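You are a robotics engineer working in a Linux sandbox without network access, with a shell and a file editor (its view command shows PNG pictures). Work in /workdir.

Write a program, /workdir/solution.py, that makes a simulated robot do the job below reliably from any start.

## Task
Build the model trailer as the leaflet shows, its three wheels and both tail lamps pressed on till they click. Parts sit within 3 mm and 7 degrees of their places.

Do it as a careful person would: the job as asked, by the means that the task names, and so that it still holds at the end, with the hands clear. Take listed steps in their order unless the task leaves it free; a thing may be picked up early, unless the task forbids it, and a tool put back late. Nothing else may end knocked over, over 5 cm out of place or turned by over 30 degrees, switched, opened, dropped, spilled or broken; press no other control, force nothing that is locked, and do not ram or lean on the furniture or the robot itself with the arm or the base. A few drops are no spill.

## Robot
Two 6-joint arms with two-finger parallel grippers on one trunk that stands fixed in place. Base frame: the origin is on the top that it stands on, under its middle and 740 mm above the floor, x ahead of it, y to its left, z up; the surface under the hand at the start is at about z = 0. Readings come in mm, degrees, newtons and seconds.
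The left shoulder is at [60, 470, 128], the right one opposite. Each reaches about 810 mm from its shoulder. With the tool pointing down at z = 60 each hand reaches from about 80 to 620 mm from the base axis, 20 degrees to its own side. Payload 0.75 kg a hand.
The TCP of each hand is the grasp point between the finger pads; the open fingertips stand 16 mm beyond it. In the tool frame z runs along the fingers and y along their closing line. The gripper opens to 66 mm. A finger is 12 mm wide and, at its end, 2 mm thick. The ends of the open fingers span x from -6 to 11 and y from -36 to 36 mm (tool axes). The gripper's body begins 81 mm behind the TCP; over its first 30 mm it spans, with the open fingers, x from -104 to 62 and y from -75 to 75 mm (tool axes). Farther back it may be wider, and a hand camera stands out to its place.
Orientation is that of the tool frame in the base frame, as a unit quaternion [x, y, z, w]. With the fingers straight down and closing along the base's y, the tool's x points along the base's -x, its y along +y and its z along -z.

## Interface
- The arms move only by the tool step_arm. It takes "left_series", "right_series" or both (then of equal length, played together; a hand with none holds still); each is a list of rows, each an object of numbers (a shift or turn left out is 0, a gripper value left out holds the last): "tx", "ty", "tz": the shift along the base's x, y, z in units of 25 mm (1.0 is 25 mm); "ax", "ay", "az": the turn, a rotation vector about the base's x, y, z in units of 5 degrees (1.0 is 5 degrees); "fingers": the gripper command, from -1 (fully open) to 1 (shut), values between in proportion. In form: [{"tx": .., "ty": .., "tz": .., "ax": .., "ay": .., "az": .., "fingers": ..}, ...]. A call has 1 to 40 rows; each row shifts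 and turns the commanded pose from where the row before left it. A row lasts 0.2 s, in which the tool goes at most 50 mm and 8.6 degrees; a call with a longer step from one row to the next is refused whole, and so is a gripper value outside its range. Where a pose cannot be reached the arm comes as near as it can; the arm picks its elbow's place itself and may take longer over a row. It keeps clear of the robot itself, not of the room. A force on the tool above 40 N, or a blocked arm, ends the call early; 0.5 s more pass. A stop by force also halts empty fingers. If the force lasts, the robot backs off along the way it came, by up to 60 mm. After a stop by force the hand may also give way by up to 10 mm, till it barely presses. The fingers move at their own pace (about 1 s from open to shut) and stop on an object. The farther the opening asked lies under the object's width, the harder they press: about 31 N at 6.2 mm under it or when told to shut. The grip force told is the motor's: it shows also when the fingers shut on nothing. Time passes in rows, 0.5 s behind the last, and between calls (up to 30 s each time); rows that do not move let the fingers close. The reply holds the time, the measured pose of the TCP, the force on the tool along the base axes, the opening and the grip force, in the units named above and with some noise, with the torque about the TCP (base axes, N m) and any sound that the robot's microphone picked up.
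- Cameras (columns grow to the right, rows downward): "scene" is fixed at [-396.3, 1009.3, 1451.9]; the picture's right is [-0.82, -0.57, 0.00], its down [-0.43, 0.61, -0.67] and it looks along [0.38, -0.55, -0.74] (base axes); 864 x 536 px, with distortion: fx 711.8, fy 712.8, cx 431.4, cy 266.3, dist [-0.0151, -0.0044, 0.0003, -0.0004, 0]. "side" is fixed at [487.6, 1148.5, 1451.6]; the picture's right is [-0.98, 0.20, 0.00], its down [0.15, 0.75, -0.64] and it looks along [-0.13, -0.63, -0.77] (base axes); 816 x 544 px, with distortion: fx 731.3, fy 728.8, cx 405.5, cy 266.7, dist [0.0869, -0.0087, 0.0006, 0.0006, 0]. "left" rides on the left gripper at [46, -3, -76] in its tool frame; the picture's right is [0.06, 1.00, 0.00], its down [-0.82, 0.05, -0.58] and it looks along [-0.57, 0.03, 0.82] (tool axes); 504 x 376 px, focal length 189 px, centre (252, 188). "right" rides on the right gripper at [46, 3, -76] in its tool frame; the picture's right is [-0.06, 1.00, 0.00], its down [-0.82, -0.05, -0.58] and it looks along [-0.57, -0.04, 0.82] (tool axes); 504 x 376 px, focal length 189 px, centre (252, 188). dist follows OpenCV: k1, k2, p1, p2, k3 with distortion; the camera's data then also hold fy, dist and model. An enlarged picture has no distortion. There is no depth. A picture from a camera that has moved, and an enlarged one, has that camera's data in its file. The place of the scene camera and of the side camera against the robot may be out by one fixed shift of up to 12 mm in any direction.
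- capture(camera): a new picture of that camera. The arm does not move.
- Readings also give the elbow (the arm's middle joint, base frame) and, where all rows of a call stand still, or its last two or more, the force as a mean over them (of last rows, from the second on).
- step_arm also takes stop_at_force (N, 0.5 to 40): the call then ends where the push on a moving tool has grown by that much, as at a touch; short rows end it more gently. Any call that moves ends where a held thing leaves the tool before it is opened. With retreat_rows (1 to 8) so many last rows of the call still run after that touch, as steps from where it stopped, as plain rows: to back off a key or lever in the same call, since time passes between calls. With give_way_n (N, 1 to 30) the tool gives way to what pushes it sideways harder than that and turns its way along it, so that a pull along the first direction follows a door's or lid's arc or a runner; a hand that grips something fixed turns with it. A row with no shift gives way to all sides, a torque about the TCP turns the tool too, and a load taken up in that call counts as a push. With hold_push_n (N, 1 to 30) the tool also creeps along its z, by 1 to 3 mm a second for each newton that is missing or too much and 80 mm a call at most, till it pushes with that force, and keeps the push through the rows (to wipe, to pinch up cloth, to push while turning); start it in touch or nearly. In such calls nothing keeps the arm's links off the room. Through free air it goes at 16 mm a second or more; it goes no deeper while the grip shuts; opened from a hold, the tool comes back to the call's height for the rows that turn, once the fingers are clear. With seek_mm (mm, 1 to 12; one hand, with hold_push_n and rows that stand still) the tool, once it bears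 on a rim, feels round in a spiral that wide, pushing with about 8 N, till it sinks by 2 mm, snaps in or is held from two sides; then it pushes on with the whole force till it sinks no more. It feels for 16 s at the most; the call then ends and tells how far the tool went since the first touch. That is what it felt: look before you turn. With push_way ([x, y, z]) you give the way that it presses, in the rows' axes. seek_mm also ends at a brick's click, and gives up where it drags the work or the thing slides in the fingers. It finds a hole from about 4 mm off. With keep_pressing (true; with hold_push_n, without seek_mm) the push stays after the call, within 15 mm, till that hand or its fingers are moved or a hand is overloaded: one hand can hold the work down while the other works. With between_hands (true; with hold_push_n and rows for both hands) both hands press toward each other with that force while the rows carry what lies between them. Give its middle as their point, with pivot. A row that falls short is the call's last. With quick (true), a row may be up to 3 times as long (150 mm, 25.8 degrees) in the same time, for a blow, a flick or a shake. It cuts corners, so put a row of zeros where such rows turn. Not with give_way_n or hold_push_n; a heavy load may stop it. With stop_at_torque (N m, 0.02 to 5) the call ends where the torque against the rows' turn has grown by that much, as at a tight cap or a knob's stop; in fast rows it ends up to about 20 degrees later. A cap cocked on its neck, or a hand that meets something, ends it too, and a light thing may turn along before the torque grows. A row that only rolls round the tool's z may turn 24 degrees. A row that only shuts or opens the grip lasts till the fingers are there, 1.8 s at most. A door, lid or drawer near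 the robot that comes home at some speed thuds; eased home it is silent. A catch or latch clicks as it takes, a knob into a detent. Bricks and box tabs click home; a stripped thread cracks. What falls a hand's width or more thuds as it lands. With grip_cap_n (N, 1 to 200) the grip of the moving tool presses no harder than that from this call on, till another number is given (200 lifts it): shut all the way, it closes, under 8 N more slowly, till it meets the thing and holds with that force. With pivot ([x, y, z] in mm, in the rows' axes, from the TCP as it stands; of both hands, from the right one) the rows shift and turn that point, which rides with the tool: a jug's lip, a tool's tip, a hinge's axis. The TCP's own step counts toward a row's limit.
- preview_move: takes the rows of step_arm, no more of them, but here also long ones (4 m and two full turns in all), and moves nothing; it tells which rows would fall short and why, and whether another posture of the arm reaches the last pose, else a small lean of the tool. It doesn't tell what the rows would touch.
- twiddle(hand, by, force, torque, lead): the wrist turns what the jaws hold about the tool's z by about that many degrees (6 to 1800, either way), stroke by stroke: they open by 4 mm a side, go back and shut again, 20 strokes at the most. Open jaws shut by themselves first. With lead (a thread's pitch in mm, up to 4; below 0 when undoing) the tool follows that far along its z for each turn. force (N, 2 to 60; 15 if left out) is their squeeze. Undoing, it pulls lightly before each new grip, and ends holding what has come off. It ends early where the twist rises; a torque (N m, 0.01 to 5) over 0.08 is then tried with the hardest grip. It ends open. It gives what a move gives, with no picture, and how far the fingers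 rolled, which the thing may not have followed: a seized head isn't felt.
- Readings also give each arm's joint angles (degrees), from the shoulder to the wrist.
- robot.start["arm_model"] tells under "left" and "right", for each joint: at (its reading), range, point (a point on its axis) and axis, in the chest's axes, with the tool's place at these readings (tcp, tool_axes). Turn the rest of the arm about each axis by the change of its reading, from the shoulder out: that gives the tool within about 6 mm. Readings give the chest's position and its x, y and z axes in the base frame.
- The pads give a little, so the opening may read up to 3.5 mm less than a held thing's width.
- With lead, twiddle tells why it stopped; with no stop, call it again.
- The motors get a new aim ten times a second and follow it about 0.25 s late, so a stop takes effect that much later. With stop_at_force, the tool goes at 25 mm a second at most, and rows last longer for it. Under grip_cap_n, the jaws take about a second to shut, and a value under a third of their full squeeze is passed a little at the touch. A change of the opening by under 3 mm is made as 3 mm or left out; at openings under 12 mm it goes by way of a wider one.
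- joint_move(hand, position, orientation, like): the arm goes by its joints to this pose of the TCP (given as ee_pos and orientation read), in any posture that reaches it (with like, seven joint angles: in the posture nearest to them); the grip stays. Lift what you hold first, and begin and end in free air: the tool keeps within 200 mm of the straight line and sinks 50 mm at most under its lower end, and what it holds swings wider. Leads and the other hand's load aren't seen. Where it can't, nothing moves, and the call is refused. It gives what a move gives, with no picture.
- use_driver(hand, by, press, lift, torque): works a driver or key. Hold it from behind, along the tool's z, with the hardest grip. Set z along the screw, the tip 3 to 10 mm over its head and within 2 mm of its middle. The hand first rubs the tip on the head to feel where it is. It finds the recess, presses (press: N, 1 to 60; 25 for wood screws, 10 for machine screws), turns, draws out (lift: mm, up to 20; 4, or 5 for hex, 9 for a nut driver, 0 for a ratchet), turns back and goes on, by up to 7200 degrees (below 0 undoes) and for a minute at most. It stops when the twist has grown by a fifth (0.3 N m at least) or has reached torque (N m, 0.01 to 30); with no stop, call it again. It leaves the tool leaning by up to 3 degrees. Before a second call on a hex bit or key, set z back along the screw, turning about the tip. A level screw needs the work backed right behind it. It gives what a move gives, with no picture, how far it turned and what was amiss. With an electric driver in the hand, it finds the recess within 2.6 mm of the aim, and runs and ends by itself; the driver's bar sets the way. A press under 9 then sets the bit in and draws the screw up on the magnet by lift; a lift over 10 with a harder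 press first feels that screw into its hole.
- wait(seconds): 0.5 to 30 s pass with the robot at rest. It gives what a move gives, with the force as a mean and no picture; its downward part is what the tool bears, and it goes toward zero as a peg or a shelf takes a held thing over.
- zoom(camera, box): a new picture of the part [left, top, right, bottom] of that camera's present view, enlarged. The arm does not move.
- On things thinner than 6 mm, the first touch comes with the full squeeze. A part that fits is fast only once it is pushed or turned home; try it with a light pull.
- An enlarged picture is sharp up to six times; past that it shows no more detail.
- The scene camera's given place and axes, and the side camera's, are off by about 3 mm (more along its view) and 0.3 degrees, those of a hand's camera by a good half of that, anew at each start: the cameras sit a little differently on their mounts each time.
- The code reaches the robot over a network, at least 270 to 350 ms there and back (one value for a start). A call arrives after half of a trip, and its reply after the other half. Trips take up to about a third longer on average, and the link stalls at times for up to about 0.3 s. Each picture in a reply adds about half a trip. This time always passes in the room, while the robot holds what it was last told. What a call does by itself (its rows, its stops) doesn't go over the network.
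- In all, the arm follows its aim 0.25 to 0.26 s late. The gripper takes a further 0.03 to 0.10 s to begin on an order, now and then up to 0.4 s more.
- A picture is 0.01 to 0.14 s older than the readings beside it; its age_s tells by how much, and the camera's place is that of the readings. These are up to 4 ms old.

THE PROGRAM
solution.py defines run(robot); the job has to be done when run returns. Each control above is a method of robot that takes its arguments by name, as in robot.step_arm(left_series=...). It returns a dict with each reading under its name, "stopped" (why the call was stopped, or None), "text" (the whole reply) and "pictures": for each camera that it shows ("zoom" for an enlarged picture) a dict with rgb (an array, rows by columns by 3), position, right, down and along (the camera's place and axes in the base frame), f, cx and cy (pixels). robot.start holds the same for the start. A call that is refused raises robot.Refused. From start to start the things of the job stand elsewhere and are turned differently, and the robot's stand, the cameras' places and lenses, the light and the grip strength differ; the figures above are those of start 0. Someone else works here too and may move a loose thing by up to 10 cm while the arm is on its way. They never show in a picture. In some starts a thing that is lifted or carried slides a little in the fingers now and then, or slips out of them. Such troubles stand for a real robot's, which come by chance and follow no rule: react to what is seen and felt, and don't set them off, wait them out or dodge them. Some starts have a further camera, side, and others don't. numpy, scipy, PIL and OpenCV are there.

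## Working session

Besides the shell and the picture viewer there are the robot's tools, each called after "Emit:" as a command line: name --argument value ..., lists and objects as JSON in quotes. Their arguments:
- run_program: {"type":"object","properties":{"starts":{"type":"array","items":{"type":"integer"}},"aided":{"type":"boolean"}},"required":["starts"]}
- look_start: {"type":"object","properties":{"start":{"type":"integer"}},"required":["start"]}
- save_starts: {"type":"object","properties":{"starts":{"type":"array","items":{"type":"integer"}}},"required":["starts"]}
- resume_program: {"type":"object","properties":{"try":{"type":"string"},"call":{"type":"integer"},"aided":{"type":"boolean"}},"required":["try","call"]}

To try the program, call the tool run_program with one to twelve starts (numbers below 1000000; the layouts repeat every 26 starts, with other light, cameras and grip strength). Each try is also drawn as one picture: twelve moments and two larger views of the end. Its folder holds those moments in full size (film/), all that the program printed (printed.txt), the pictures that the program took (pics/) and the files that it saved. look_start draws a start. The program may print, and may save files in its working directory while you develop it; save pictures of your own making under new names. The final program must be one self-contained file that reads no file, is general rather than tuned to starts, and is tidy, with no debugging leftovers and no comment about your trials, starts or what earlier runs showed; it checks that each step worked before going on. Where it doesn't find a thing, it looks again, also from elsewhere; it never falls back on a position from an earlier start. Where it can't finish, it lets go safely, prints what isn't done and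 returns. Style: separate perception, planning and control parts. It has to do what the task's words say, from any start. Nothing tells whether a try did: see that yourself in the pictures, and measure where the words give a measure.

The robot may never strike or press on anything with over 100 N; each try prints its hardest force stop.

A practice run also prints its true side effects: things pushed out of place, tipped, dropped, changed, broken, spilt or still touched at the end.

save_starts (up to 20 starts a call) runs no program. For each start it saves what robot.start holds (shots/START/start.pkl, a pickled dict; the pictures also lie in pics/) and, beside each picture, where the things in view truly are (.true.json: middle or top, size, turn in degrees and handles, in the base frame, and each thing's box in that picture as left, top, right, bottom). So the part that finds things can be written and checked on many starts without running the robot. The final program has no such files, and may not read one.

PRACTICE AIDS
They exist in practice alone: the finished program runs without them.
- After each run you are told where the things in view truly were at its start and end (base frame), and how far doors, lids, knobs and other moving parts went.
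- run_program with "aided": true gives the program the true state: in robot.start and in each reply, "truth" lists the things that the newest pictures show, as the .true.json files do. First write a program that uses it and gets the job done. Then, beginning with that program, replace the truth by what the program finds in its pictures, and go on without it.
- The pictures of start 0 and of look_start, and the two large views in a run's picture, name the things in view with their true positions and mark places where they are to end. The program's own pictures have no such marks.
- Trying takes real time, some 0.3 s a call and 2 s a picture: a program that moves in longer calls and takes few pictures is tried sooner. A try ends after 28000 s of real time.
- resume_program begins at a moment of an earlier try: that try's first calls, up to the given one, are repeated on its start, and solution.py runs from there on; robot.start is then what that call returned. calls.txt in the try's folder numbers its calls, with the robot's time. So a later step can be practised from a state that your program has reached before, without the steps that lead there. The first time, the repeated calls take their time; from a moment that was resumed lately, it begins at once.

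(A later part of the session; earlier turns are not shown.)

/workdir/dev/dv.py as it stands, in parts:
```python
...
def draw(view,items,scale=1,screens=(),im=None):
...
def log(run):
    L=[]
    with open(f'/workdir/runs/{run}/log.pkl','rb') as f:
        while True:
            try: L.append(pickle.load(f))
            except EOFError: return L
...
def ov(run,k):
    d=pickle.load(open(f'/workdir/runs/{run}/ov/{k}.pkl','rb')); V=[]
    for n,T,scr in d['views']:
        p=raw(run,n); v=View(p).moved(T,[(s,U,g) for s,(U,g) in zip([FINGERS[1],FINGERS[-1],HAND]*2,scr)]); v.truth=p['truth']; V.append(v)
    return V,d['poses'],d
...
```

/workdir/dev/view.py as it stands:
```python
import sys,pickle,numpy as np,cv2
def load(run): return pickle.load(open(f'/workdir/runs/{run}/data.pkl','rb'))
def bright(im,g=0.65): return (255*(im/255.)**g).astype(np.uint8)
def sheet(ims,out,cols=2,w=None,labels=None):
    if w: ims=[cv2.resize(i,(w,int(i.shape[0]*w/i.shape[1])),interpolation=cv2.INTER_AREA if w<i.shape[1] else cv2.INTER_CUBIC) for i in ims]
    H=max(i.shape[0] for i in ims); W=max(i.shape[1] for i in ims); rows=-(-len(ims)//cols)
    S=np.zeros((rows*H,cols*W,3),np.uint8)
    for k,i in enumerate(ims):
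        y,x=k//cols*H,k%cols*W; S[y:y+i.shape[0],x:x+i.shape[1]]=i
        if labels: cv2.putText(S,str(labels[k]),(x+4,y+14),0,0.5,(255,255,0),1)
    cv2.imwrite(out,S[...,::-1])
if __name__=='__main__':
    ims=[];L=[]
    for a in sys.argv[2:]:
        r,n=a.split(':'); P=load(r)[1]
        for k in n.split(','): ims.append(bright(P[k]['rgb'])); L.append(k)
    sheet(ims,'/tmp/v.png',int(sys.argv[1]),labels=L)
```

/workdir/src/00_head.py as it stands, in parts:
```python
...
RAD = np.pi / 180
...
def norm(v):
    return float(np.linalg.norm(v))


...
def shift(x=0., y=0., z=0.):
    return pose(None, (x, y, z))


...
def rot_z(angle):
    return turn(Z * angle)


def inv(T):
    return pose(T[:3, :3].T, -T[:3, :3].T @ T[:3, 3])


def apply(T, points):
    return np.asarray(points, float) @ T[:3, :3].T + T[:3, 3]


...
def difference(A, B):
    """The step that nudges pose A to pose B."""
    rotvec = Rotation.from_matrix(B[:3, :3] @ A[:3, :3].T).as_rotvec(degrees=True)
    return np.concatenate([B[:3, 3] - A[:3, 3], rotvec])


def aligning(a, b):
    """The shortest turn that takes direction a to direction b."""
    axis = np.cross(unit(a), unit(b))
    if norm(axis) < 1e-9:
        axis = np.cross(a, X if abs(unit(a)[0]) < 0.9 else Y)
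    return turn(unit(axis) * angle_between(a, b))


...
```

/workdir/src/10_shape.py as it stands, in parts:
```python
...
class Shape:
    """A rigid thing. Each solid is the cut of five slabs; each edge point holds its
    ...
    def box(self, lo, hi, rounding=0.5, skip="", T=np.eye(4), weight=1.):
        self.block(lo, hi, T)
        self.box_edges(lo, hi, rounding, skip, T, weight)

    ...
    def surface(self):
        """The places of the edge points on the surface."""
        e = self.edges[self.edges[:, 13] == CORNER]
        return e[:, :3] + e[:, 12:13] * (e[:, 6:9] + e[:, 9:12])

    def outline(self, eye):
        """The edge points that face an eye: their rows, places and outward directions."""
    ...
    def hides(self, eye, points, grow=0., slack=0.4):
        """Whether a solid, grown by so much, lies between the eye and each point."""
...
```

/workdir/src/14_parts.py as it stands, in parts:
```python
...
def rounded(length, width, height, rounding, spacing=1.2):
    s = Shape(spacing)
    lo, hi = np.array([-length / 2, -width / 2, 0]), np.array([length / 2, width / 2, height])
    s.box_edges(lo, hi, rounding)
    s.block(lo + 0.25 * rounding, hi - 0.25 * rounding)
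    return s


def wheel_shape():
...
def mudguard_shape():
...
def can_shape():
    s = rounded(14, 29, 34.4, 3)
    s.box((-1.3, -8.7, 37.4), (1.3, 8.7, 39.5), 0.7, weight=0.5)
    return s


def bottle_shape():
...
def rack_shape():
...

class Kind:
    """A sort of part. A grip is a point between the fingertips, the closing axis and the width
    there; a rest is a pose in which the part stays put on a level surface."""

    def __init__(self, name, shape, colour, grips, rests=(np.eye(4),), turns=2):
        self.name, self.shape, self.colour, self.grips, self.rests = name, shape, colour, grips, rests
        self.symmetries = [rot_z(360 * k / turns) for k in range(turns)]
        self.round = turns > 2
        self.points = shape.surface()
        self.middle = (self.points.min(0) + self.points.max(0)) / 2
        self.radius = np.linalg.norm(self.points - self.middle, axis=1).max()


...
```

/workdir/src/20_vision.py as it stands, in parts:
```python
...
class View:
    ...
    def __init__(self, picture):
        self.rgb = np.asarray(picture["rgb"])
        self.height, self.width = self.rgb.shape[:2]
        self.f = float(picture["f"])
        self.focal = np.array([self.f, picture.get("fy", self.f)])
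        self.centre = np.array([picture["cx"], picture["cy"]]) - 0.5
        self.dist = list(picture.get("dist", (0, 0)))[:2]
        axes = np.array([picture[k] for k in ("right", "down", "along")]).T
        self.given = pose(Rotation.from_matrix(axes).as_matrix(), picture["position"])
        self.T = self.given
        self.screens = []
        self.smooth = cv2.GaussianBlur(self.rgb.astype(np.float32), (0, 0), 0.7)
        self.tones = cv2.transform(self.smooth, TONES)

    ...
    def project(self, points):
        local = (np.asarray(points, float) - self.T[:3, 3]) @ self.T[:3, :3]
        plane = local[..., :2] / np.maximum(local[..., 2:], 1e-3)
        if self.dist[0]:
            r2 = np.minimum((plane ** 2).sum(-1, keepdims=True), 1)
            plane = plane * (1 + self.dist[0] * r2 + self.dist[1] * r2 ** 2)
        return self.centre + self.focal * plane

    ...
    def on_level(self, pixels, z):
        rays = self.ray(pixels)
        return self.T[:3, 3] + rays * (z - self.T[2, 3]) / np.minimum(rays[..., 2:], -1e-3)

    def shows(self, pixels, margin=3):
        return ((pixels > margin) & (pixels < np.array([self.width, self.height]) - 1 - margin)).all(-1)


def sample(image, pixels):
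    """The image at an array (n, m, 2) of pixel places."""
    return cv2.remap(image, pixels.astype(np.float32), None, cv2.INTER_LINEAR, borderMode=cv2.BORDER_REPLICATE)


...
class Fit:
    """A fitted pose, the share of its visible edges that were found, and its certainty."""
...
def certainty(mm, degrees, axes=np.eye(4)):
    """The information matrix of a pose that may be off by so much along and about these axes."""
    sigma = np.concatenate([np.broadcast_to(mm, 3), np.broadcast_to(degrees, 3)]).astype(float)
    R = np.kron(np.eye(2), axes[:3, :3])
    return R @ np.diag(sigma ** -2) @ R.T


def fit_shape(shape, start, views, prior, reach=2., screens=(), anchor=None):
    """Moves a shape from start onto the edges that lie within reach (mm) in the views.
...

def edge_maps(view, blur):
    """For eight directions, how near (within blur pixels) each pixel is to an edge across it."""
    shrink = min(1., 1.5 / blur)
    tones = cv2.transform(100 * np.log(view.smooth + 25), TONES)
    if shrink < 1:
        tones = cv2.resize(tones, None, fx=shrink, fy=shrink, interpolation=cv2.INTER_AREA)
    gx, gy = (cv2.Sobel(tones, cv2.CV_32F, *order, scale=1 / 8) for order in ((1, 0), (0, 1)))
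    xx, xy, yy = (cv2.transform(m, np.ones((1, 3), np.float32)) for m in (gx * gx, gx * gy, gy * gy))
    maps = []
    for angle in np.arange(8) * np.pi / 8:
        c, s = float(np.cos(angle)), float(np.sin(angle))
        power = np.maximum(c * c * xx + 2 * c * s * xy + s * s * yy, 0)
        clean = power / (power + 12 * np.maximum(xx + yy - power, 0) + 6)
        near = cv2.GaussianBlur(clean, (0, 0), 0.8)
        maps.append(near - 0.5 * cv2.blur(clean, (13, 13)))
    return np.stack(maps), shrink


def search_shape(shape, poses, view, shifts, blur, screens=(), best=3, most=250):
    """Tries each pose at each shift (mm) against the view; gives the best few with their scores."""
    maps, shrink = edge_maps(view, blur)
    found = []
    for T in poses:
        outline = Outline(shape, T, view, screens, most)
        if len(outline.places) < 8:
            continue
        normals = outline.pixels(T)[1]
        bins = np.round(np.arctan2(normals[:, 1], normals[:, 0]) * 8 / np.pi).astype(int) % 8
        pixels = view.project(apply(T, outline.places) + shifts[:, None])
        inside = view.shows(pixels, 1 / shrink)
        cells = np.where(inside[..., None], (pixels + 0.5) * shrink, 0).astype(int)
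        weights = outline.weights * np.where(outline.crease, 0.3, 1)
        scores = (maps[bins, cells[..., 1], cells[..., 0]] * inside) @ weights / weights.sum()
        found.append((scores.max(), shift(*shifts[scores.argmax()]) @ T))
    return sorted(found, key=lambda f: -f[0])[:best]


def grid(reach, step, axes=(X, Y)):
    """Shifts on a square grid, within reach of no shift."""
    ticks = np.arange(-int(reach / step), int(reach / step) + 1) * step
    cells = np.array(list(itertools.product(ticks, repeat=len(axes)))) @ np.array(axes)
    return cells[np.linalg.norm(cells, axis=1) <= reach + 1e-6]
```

View /tmp/v.png

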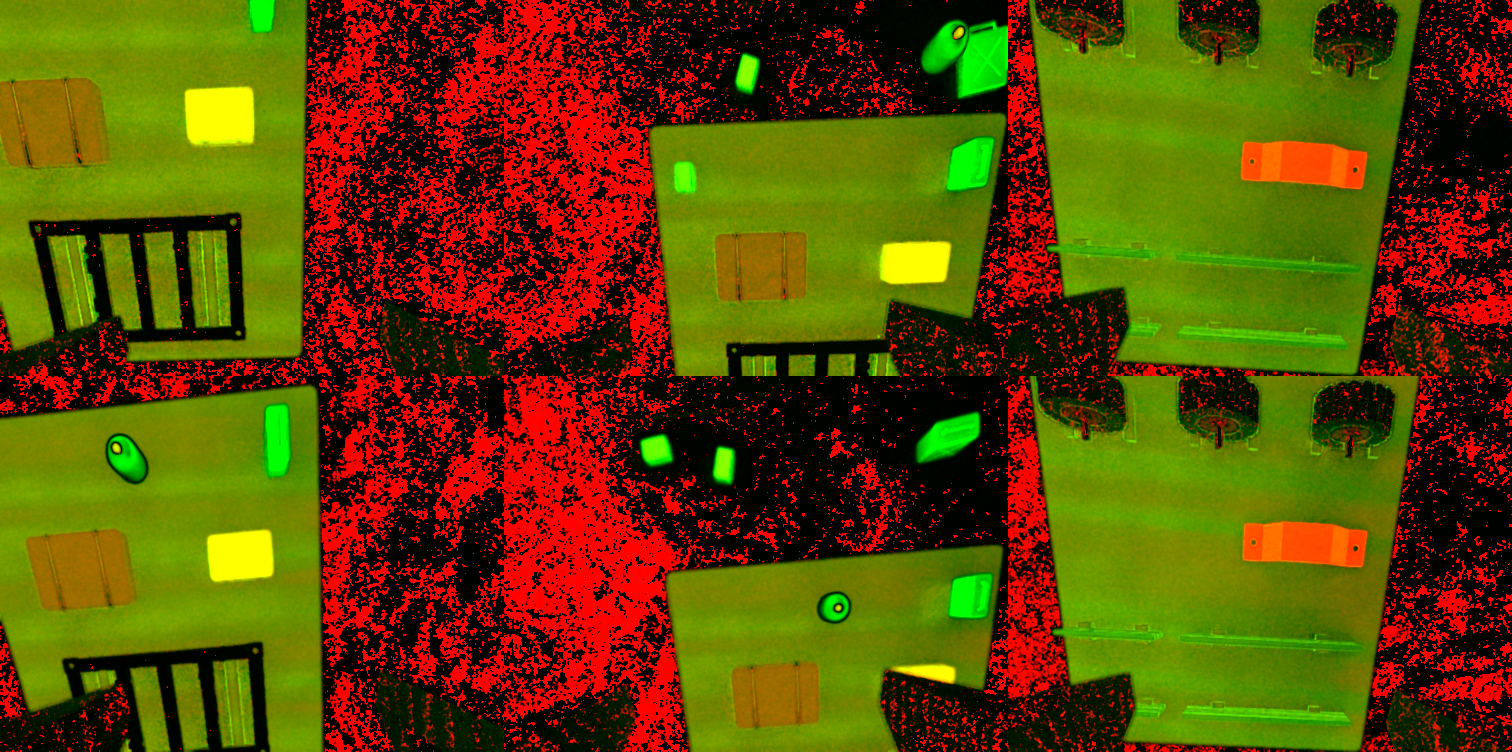

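```bash
cd /workdir && python - <<'E'
s=open('/workdir/src/14_parts.py').read()
a=s.index('class Kind:')
s=s[:a]+'''def board_shape(length):
    s = Shape(1.5)
    s.box((-length / 2, -2, 0), (length / 2, 2, 32), 0.8)
    s.edges[np.abs(s.edges[:, 4]) > 0.9, 14] = 8
    return s


class Kind:
    """A sort of part. Its colour holds the ranges of hue, saturation and brightness; a plain part
    hardly differs in colour from what it lies on. A grip is a point between the fingertips, the
    closing axis and the width there. The part stays put with one of its ups pointing upward."""

    def __init__(self, name, shape, colour, grips, ups=(Z,), turns=2, plain=False):
        self.name, self.shape, self.colour, self.grips, self.plain = name, shape, colour, grips, plain
        self.symmetries = [rot_z(360 * k / turns) for k in range(turns)]
        self.round = turns > 2
        self.points = shape.surface()
        self.middle = (self.points.min(0) + self.points.max(0)) / 2
        self.radius = np.linalg.norm(self.points - self.middle, axis=1).max()
        self.rests = [shift(z=-(self.points @ up).min()) @ aligning(up, Z) for up in ups]


WOOD = (22, 48), (0.2, 0.9), (0.3, 9)
WHEEL = Kind("wheel", wheel_shape(), ((-180, 180), (0, 0.3), (0, 0.42)),
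             [((0, 0, 2), Y, 52.4), ((18, 0, 0), Z, 20)], (X, -Z), 24)
MUDGUARD = Kind("mudguard", mudguard_shape(), ((60, 130), (0.12, 0.9), (0.1, 9)), [((0, 0, 16), Y, 24)], (Z, Y, -Z))
LAMP = Kind("tail lamp", rounded(12, 18, 14.5, 2), ((20, 45), (0.75, 9), (0.1, 9)), [((0, 0, 8), Y, 18)], (Z, X, Y))
CHEST = Kind("tool chest", rounded(44, 28, 24, 2.6), ((45, 65), (0.6, 9), (0.1, 9)),
             [((0, 0, 15), Y, 28), ((0, 0, 15), X, 44)], (Z, Y, X))
CAN = Kind("jerry can", can_shape(), ((-20, 18), (0.4, 9), (0.1, 9)), [((0, 0, 25), Y, 29), ((0, 0, 25), X, 14)], (Z, X, Y))
BOTTLE = Kind("gas bottle", bottle_shape(), ((-170, -100), (0.25, 9), (0.1, 9)), [((0, 0, 20), Y, 20)], (Z, X), 24)
LONG_BOARD = Kind("long board", board_shape(139), WOOD, [((0, 0, 22), Y, 4)], (Z, Y), plain=True)
SHORT_BOARD = Kind("short board", board_shape(75), WOOD, [((0, 0, 22), Y, 4)], (Z, Y), plain=True)
RACK = Kind("roof rack", rack_shape(), ((-180, 180), (0, 0.2), (0.3, 9)), [((0, 0, 4), X, 10)], plain=True)
TENT = Kind("tent case", rounded(70, 50, 20, 4.3), ((30, 60), (0.15, 0.7), (0.3, 9)), [((0, 0, 11), Y, 50)], plain=True)
KINDS = (WHEEL, MUDGUARD, LAMP, CHEST, CAN, BOTTLE, RACK, TENT, LONG_BOARD, SHORT_BOARD)


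'''
open('/workdir/src/14_parts.py','w').write(s)
E
cat > src/28_detect.py <<'E'
# =============================================================================
# Perception: telling the parts in a picture
# =============================================================================

# The heights of the table, of a tray and of the battens on it.
LEVELS = np.array([0., 6., 14.])


def colour_mask(view, colour):
    """The pixels of this colour, judged against the grey of the table."""
    red, green, blue = cv2.split(np.log(view.smooth + 8))
    chroma = red - (green + blue) / 2 + 0.866j * (green - blue)
    light = np.exp((red + green + blue) / 3)
    bright = np.percentile(light[::4, ::4], 85)
    grey = chroma[(np.abs(chroma - 0.1) < 0.2) & (light > 0.6 * bright)]
    if len(grey) > 0.03 * light.size:
        view.cast[0] = np.median(grey.real) + 1j * np.median(grey.imag)
    chroma = chroma - view.cast[0]
    values = np.angle(chroma, deg=True), np.abs(chroma), light / bright
    return np.all([(lo <= v) & (v <= hi) for v, (lo, hi) in zip(values, colour)], axis=0).astype(np.uint8)


def blob_places(kind, view):
    """The places of the patches that have a part's colour and about its size."""
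    mask = cv2.morphologyEx(colour_mask(view, kind.colour), cv2.MORPH_OPEN, np.ones((3, 3), np.uint8))
    _, _, stats, centres = cv2.connectedComponentsWithStats(mask)
    places = []
    for (_, _, width, height, area), centre in zip(stats[1:], centres[1:]):
        place = view.on_level(centre, 4 + apply(kind.rests[0], kind.middle)[2])
        size = kind.radius * view.scale(place)
        if 0.25 < area / size ** 2 < 4 and max(width, height) < 3 * size:
            places.append((place, None))
    return places


def outline_places(kind, view, most=4, cell=1.5):
    """The places and yaws at which the picture, seen from straight above, has a part's outline."""
    corners = view.on_level([(0, 0), (view.width, 0), (0, view.height), (view.width, view.height)], 0)[:, :2]
    lo, hi = np.maximum(corners.min(0), (0, -620)), np.minimum(corners.max(0), (620, 620))
    cells = np.stack(np.meshgrid(*(np.arange(a, b, cell) for a, b in zip(lo, hi)), 0), -1)[:, :, 0]
    pad = int(kind.radius / cell) + 2
    found = []
    for rest in kind.rests:
        rest = shift(*-apply(rest, kind.middle)[:2]) @ rest
        rows, points, out, _ = kind.shape.outline(apply(inv(rest), 1e4 * Z))
        points, out, weights = apply(rest, points), out @ rest[:3, :3].T, kind.shape.edges[rows, 14]
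        keep = (np.arange(len(rows)) % (len(rows) // 120 + 1) == 0) | (weights > 1)
        height = LEVELS[1] + np.median(points[:, 2])
        pixels = view.project(cells + height * Z)
        maps = edge_maps(sample(view.smooth, pixels), 1.5)[0] * view.shows(pixels)
        maps = np.pad(maps, ((0, 0), (pad, pad), (pad, pad)))
        best, yaws = np.zeros((2, *cells.shape[:2]), np.float32)
        for yaw in np.arange(0, 180, 2.):
            R = rot_z(yaw)[:2, :3]
            total = np.zeros_like(best)
            for (x, y), k, w in zip(np.round(points[keep] @ R.T / cell).astype(int) + pad,
                                    direction_bins(out[keep] @ R.T), weights[keep] / weights[keep].sum()):
                total += np.float32(w) * maps[k, y:y + best.shape[0], x:x + best.shape[1]]
            yaws[total > best] = yaw
            best = np.maximum(best, total)
        best *= sample(cv2.dilate(colour_mask(view, kind.colour), None), pixels)
        peaks = (best == cv2.dilate(best, np.ones((25, 25), np.uint8))) & (best > 0.08)
        found += [(best[y, x], cells[y, x] + height * Z, rot_z(yaws[y, x]) @ rest) for y, x in np.argwhere(peaks)]
    return [(place, lie) for _, place, lie in sorted(found, key=lambda f: -f[0])[:most]]


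def likeness(kind, fit):
    """From 0 to 1, how well edges and colour bear out a fit."""
    inside, outside = [], []
    for o in fit.outlines:
        pixels, normals = o.pixels(fit.T)
        step = normals * max(1.5, o.view.scale(fit.T[:3, 3]))
        mask = colour_mask(o.view, kind.colour)
        inner, outer = (sample(mask, (pixels + k * step)[None])[0] for k in (-1, 1.5))
        clear = ~kind.shape.hides(apply(inv(fit.T), o.view.T[:3, 3]), o.places + 1.5 * o.out, slack=-200)
        inside += list(inner[clear])
        outside += list(outer[clear])
    if not inside:
        return 0.
    spill = 0 if kind.plain else max(0, np.mean(outside) - 0.15)
    return fit.support * min(1, np.mean(inside) + 0.3) * (1 - spill)


def fit_resting(kind, start, views, reach=3., screens=()):
    """Fits a part that lies on the table or a tray, or that leans on something."""
    fit = fit_shape(kind.shape, start, views, certainty((20, 20, 4), (0.05, 0.05, 20)), reach, screens)
    bottom = apply(fit.T, kind.points)[:, 2].min()
    lift = LEVELS[np.abs(LEVELS - bottom).argmin()] - bottom
    sight = apply(fit.T, kind.middle) - views[0].T[:3, 3]
    flat = fit_shape(kind.shape, shift(*sight * lift / sight[2]) @ fit.T, views,
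                     certainty((20, 20, 0.4), (0.05, 0.05, 20)), 1, screens)
    if flat.support > 0.9:
        return flat
    leaning = fit_shape(kind.shape, fit.T, views, certainty((20, 20, 3), (6, 6, 20)), 3, screens)
    return leaning if leaning.support > flat.support + 0.1 else flat


def identify(kind, view, place, lie=None, reach=10., screens=()):
    """The best fit of a part whose middle is near a place, lying about so or else in any way."""
    step = min(15, 2 / kind.radius / RAD)
    if lie is None:
        lies = [rot_z(yaw) @ rest for rest in kind.rests
                for yaw in np.arange(0, 360 if abs(rest[2, 2]) < 0.5 else 1 if kind.round else 180, step)]
    else:
        lies = [rot_z(yaw) @ lie for yaw in step * np.arange(-2, 3)]
    poses = []
    for T in lies:
        middle = apply(T, kind.middle)
        height = 4 + middle[2] - apply(T, kind.points)[:, 2].min()
        sight = place - view.T[:3, 3]
        spot = place + (sight * (height - place[2]) / sight[2] if lie is None else 0)
        poses.append(shift(*(spot - middle)[:2], height - middle[2]) @ T)
    found = search_shape(kind.shape, poses, view, grid(reach, 1.5), max(1.5, 1.5 * view.scale(place)), screens, 40, 150)
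    starts = []
    for _, T in found:
        if len(starts) < 5 and all(norm(difference(T, U)[3:]) > 2.5 * step for U in starts):
            starts.append(T)
    fits = [fit_resting(kind, T, [view], 3, screens) for T in starts]
    return max(((likeness(kind, f), f) for f in fits), key=lambda f: f[0], default=(0., Fit(poses[0])))


E
python - <<'E'
s=open('/workdir/src/20_vision.py').read()
s=s.replace("        self.screens = []\n","        self.screens = []\n        self.cast = [0.08 + 0.07j]\n")
s=s.replace('''    def shows(self''','''    def scale(self, point):
        """Pixels per mm at this point."""
        return self.f / max((point - self.T[:3, 3]) @ self.T[:3, 2], 1.)

    def shows(self''')
s=s.replace("def edge_maps(view, blur):","def direction_bins(normals):\n    return np.round(np.arctan2(normals[:, 1], normals[:, 0]) * 8 / np.pi).astype(int) % 8\n\n\ndef edge_maps(rgb, blur):").replace("np.log(view.smooth + 25)","np.log(rgb + 25)").replace("edge_maps(view, blur)","edge_maps(view.smooth, blur)")
s=s.replace("""        normals = outline.pixels(T)[1]
        bins = np.round(np.arctan2(normals[:, 1], normals[:, 0]) * 8 / np.pi).astype(int) % 8
""","        bins = direction_bins(outline.pixels(T)[1])\n")
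open('/workdir/src/20_vision.py','w').write(s)
E
rm -f /tmp/v.png; cat > /tmp/t12.py <<'E'
exec(open('/workdir/dev/dv.py').read())
ims=[]
for run,k in (('009_start3',15),('009_start3',16),('009_start3',18),('009_start3',19),('009_start12',17),('009_start12',19)):
    v=ov(run,k)[0][0]; items=[]; t=time.time(); o=''
    for kind in KINDS:
        for place,lie in (outline_places if kind.plain else blob_places)(kind,v):
            s,f=identify(kind,v,place,lie)
            if s>0.4: o+=f" | {kind.name} {s:.2f}/{f.support:.2f} {apply(f.T,kind.middle).round(0)} up{f.T[2,:3].round(1)}"
            if s>0.6: items.append((kind.shape,f.T))
    print(run,k,f'{time.time()-t:.1f}s',o.replace('  ',' ').replace('. ',' '))
    ims.append(draw(v,items))
sheet(ims,'/tmp/v.png',3)
E
python /tmp/t12.py
```

```text
009_start3 15 5.5s  | tail lamp 0.89/0.90 [ 194 -434  13.] up[-0 -0 1.] | tail lamp 0.96/0.96 [ 257 -491  8.] up[ 1 -0.1 -0.1] | jerry can 0.93/0.93 [ 199 -275  -1.] up[ 1  0 -0.1] | jerry can 0.93/0.93 [ 261 -282  26.] up[-0 0 1.] | gas bottle 0.95/0.95 [ 189 -305  25.] up[0 0 1.] | tent case 0.53/0.53 [ 247 -350  24.] up[ 0 -0 1.] | tent case 0.59/0.59 [ 247 -323  27.] up[-0.1 -0.1 1 ] | tent case 0.59/0.59 [ 249 -289  24.] up[-0 0 1.] | tent case 0.68/0.68 [ 246 -439  14.] up[ 0.1 -0.2 1 ] | long board 0.56/0.56 [ 239 -422  2.] up[-0 1 0.] | long board 0.43/0.43 [ 271 -324  22.] up[0 0 1.] | long board 0.60/0.60 [ 241 -321  2.] up[0 1 0.]
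009_start3 16 4.2s  | tool chest 0.93/0.93 [ 325 -314  18.] up[0 0 1.] | jerry can 0.87/0.92 [ 261 -283  26.] up[-0 0 1.] | roof rack 0.85/0.85 [ 433 -387  21.] up[-0 -0 1.] | roof rack 0.42/0.51 [ 433 -421  21.] up[-0 0 1.] | tent case 0.71/0.71 [ 452 -283  10.] up[-0 0 1.] | tent case 0.86/0.88 [ 429 -426  -5.] up[ 0 -0.1 1 ] | long board 0.72/0.72 [ 493 -329  16.] up[0.1 0.1 1 ] | long board 0.72/0.72 [ 384 -371  15.] up[-0 0 1.] | short board 0.82/0.90 [ 438 -334  8.] up[ 0 1 -0.] | short board 0.67/0.95 [ 433 -363  30.] up[-0.1 1  0.2] | short board 0.74/0.95 [ 433 -398  22.] up[0 1 0.2] | short board 1.00/1.00 [ 432 -440  33.] up[0 0.1 1 ]
009_start3 18 4.8s  | wheel 0.85/0.85 [289 259 24.] up[1 0 0.] | wheel 0.90/0.90 [289 346 26.] up[ 1 -0 0.] | mudguard 0.95/0.95 [206 284 13.] up[ 0.1 -0  1 ] | tent case 0.42/0.61 [258 356 -1.] up[0.1 0.1 1 ] | tent case 0.46/0.46 [266 202 10.] up[-0 -0 1.] | long board 0.60/0.60 [235 218 30.] up[ 0 -0 1.] | long board 0.67/0.67 [251 321  8.] up[0 1 0.] | long board 0.73/0.73 [250 234  8.] up[-0 1 0.] | long board 0.72/0.72 [250 203  8.] up[-0 1 0.] | short board 0.79/0.79 [251 351 10.] up[0.1 1 0.1] | short board 0.64/0.64 [250 212  8.] up[-0 1 0.]
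009_start3 19 4.8s  | wheel 0.69/0.72 [272 175 32.] up[ 1 -0 0.] | wheel 0.72/0.72 [271 259 26.] up[ 1 -0 -0.] | wheel 0.70/0.70 [271 346 26.] up[ 1 -0 -0.] | mudguard 0.94/0.94 [351 323 16.] up[-0 -0 1.] | tent case 0.56/0.56 [393 348 24.] up[-0 -0 1.] | tent case 0.46/0.46 [485 350 16.] up[-0 -0 1.] | tent case 0.46/0.46 [328 363 10.] up[-0 -0 1.] | tent case 0.50/0.50 [455 362 10.] up[-0 0 1.] | long board 0.45/0.45 [502 253 22.] up[-0 -0 1.] | long board 0.45/0.50 [352 141 16.] up[0 0 1.] | long board 0.76/0.76 [420 301 30.] up[-0 -0 1.] | long board 0.40/0.40 [384 381 16.] up[-0 -0 1.] | short board 0.51/0.51 [385 147 22.] up[0.1 0.2 1 ]
009_start12 17 5.5s  | tail lamp 0.78/0.82 [ 193 -495  12.] up[-0.1 1  0.1] | tail lamp 0.70/0.88 [ 204 -451  13.] up[-0 0 1.] | tool chest 0.91/0.91 [ 365 -300  18.] up[-0 -0 1.] | jerry can 0.89/0.89 [ 199 -299  20.] up[-0 -0 1.] | jerry can 0.85/0.87 [ 299 -272  26.] up[-0 -0 1.] | gas bottle 0.81/0.88 [ 301 -374  25.] up[0 0 1.] | tent case 0.88/0.88 [ 368 -421  16.] up[-0 -0.2 1 ] | tent case 0.66/0.66 [ 293 -466  10.] up[ 0 -0 1.] | tent case 0.57/0.57 [ 290 -283  10.] up[ 0 -0 1.] | tent case 0.47/0.47 [ 354 -482  -8.] up[-0.1 0.1 1 ] | long board 0.45/0.53 [ 338 -497  14.] up[-0.1 0.1 1 ] | long board 0.48/0.48 [ 337 -488  2.] up[-0 1 0.] | short board 0.41/0.46 [ 357 -498  16.] up[0 0 1.]
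009_start12 19 5.0s  | wheel 0.61/0.69 [277 176 32.] up[1 0 0.] | wheel 0.51/0.69 [276 261 32.] up[ 1 -0 0.] | wheel 0.60/0.64 [274 348 26.] up[1 0 0.] | mudguard 0.92/0.92 [354 325 19.] up[-0 -0 1.] | tent case 0.53/0.53 [395 354 16.] up[-0 -0 1.] | tent case 0.51/0.51 [453 355 16.] up[0 0 1.] | tent case 0.46/0.46 [315 354 16.] up[-0 -0 1.] | tent case 0.43/0.43 [487 355 16.] up[-0 -0 1.] | long board 0.47/0.47 [359 144 12.] up[0.1 0 1 ] | long board 0.80/0.80 [423 305 22.] up[ 0 -0 1.] | short board 0.49/0.52 [386 144 16.] up[ 0 -0 1.]
```

View /tmp/v.png

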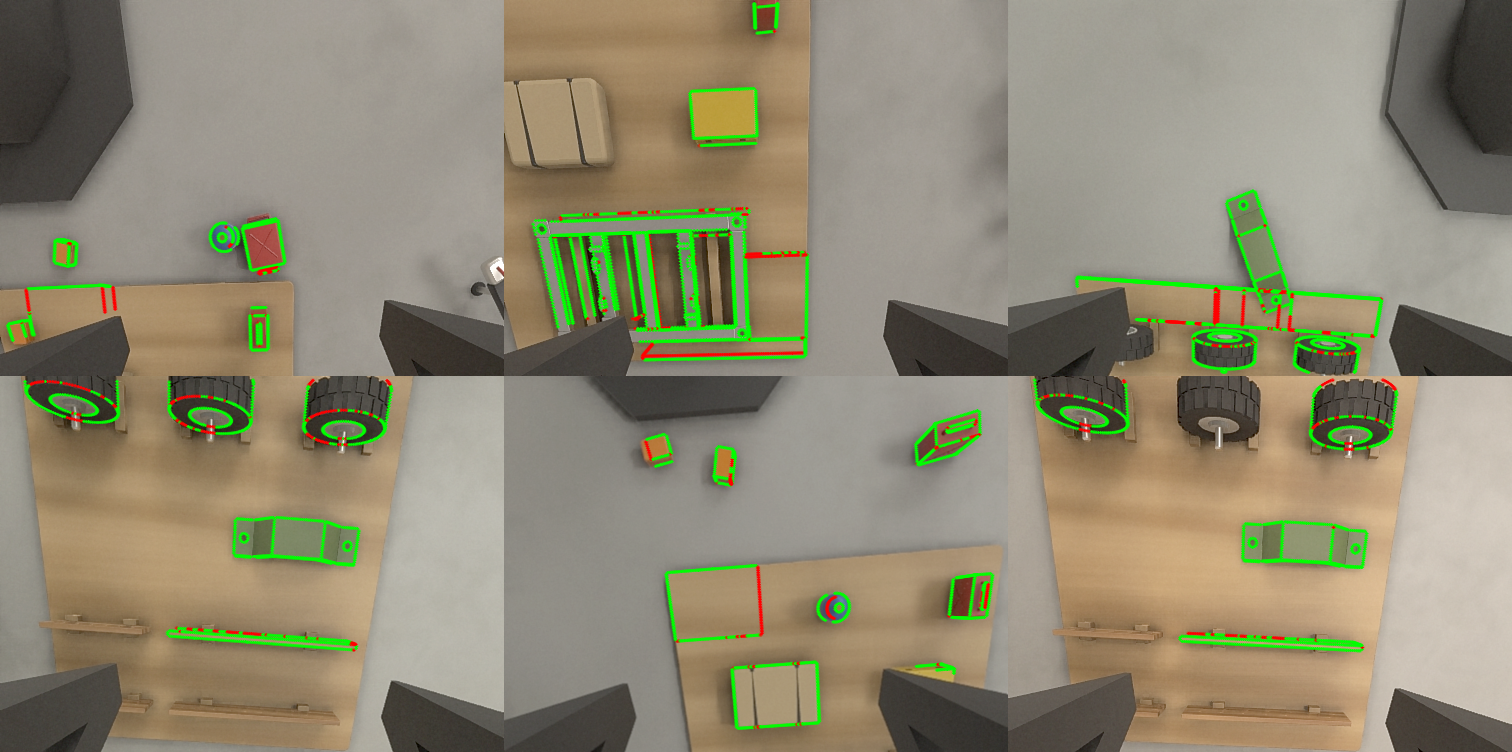

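```bash
cd /workdir && ls -la . src dev && wc -l src/* dev/*.py && cat dev/mk.sh
```

```text
.:
total 92
drwxr-xr-x  8 agent agent  4096 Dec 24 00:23 .
drwxr-xr-x 22 root  root   4096 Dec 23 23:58 ..
drwxr-xr-x  3 agent agent  4096 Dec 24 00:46 dev
drwxr-xr-x  2 agent agent  4096 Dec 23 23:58 pics
drwxr-xr-x 17 agent agent  4096 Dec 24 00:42 runs
drwxr-xr-x 22 agent agent  4096 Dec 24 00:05 shots
-rw-r--r--  1 agent agent 53436 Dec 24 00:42 solution.py
drwxr-xr-x  2 agent agent  4096 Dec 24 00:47 src
drwxr-xr-x  3 agent agent  4096 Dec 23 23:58 start0

dev:
total 60
drwxr-xr-x 3 agent agent 4096 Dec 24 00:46 .
drwxr-xr-x 8 agent agent 4096 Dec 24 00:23 ..
drwxr-xr-x 2 agent agent 4096 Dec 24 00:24 __pycache__
-rw-r--r-- 1 agent agent 3457 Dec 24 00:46 dv.py
-rw-r--r-- 1 agent agent 1641 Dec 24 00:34 g.pkl
-rw-r--r-- 1 agent agent 2966 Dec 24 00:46 hooks.py
-rw-r--r-- 1 agent agent  358 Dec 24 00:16 jl.py
-rw-r--r-- 1 agent agent 4708 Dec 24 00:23 lib0.py
-rw-r--r-- 1 agent agent 1199 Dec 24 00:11 meas.py
-rwxr-xr-x 1 agent agent  254 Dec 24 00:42 mk.sh
-rw-r--r-- 1 agent agent 1864 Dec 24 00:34 pm.py
-rw-r--r-- 1 agent agent  775 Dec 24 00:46 show.py
-rw-r--r-- 1 agent agent  308 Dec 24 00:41 truth.py
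-rw-r--r-- 1 agent agent  949 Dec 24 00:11 view.py

src:
total 84
drwxr-xr-x 2 agent agent  4096 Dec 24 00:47 .
drwxr-xr-x 8 agent agent  4096 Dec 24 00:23 ..
-rw-r--r-- 1 agent agent  2476 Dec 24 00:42 00_head.py
-rw-r--r-- 1 agent agent  2341 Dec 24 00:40 05_kin.py
-rw-r--r-- 1 agent agent  7504 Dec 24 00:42 10_shape.py
-rw-r--r-- 1 agent agent  2859 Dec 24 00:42 12_models.py
-rw-r--r-- 1 agent agent  4655 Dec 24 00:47 14_parts.py
-rw-r--r-- 1 agent agent 11563 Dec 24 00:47 20_vision.py
-rw-r--r-- 1 agent agent  3754 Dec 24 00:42 25_calib.py
-rw-r--r-- 1 agent agent  6482 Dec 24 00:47 28_detect.py
-rw-r--r-- 1 agent agent  1850 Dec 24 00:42 30_eyes.py
-rw-r--r-- 1 agent agent  5863 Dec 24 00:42 40_control.py
-rw-r--r-- 1 agent agent  4152 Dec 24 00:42 42_routes.py
-rw-r--r-- 1 agent agent  3460 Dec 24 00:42 60_job.py
  105 src/00_head.py
   50 src/05_kin.py
  149 src/10_shape.py
   77 src/12_models.py
  107 src/14_parts.py
  229 src/20_vision.py
   77 src/25_calib.py
  121 src/28_detect.py
   31 src/30_eyes.py
  137 src/40_control.py
   98 src/42_routes.py
   77 src/60_job.py
   65 dev/dv.py
   49 dev/hooks.py
    8 dev/jl.py
   93 dev/lib0.py
   19 dev/meas.py
   37 dev/pm.py
   15 dev/show.py
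    7 dev/truth.py
   17 dev/view.py
 1568 total
#!/bin/bash
# usage: mk.sh [experiment file]  -> solution.py with dev hooks
cd /workdir; { echo "import os; os.environ['OMP_NUM_THREADS']=os.environ['OPENBLAS_NUM_THREADS']='1'"; cat src/*.py dev/hooks.py $1; } > solution.py; python -c "import solution"
```

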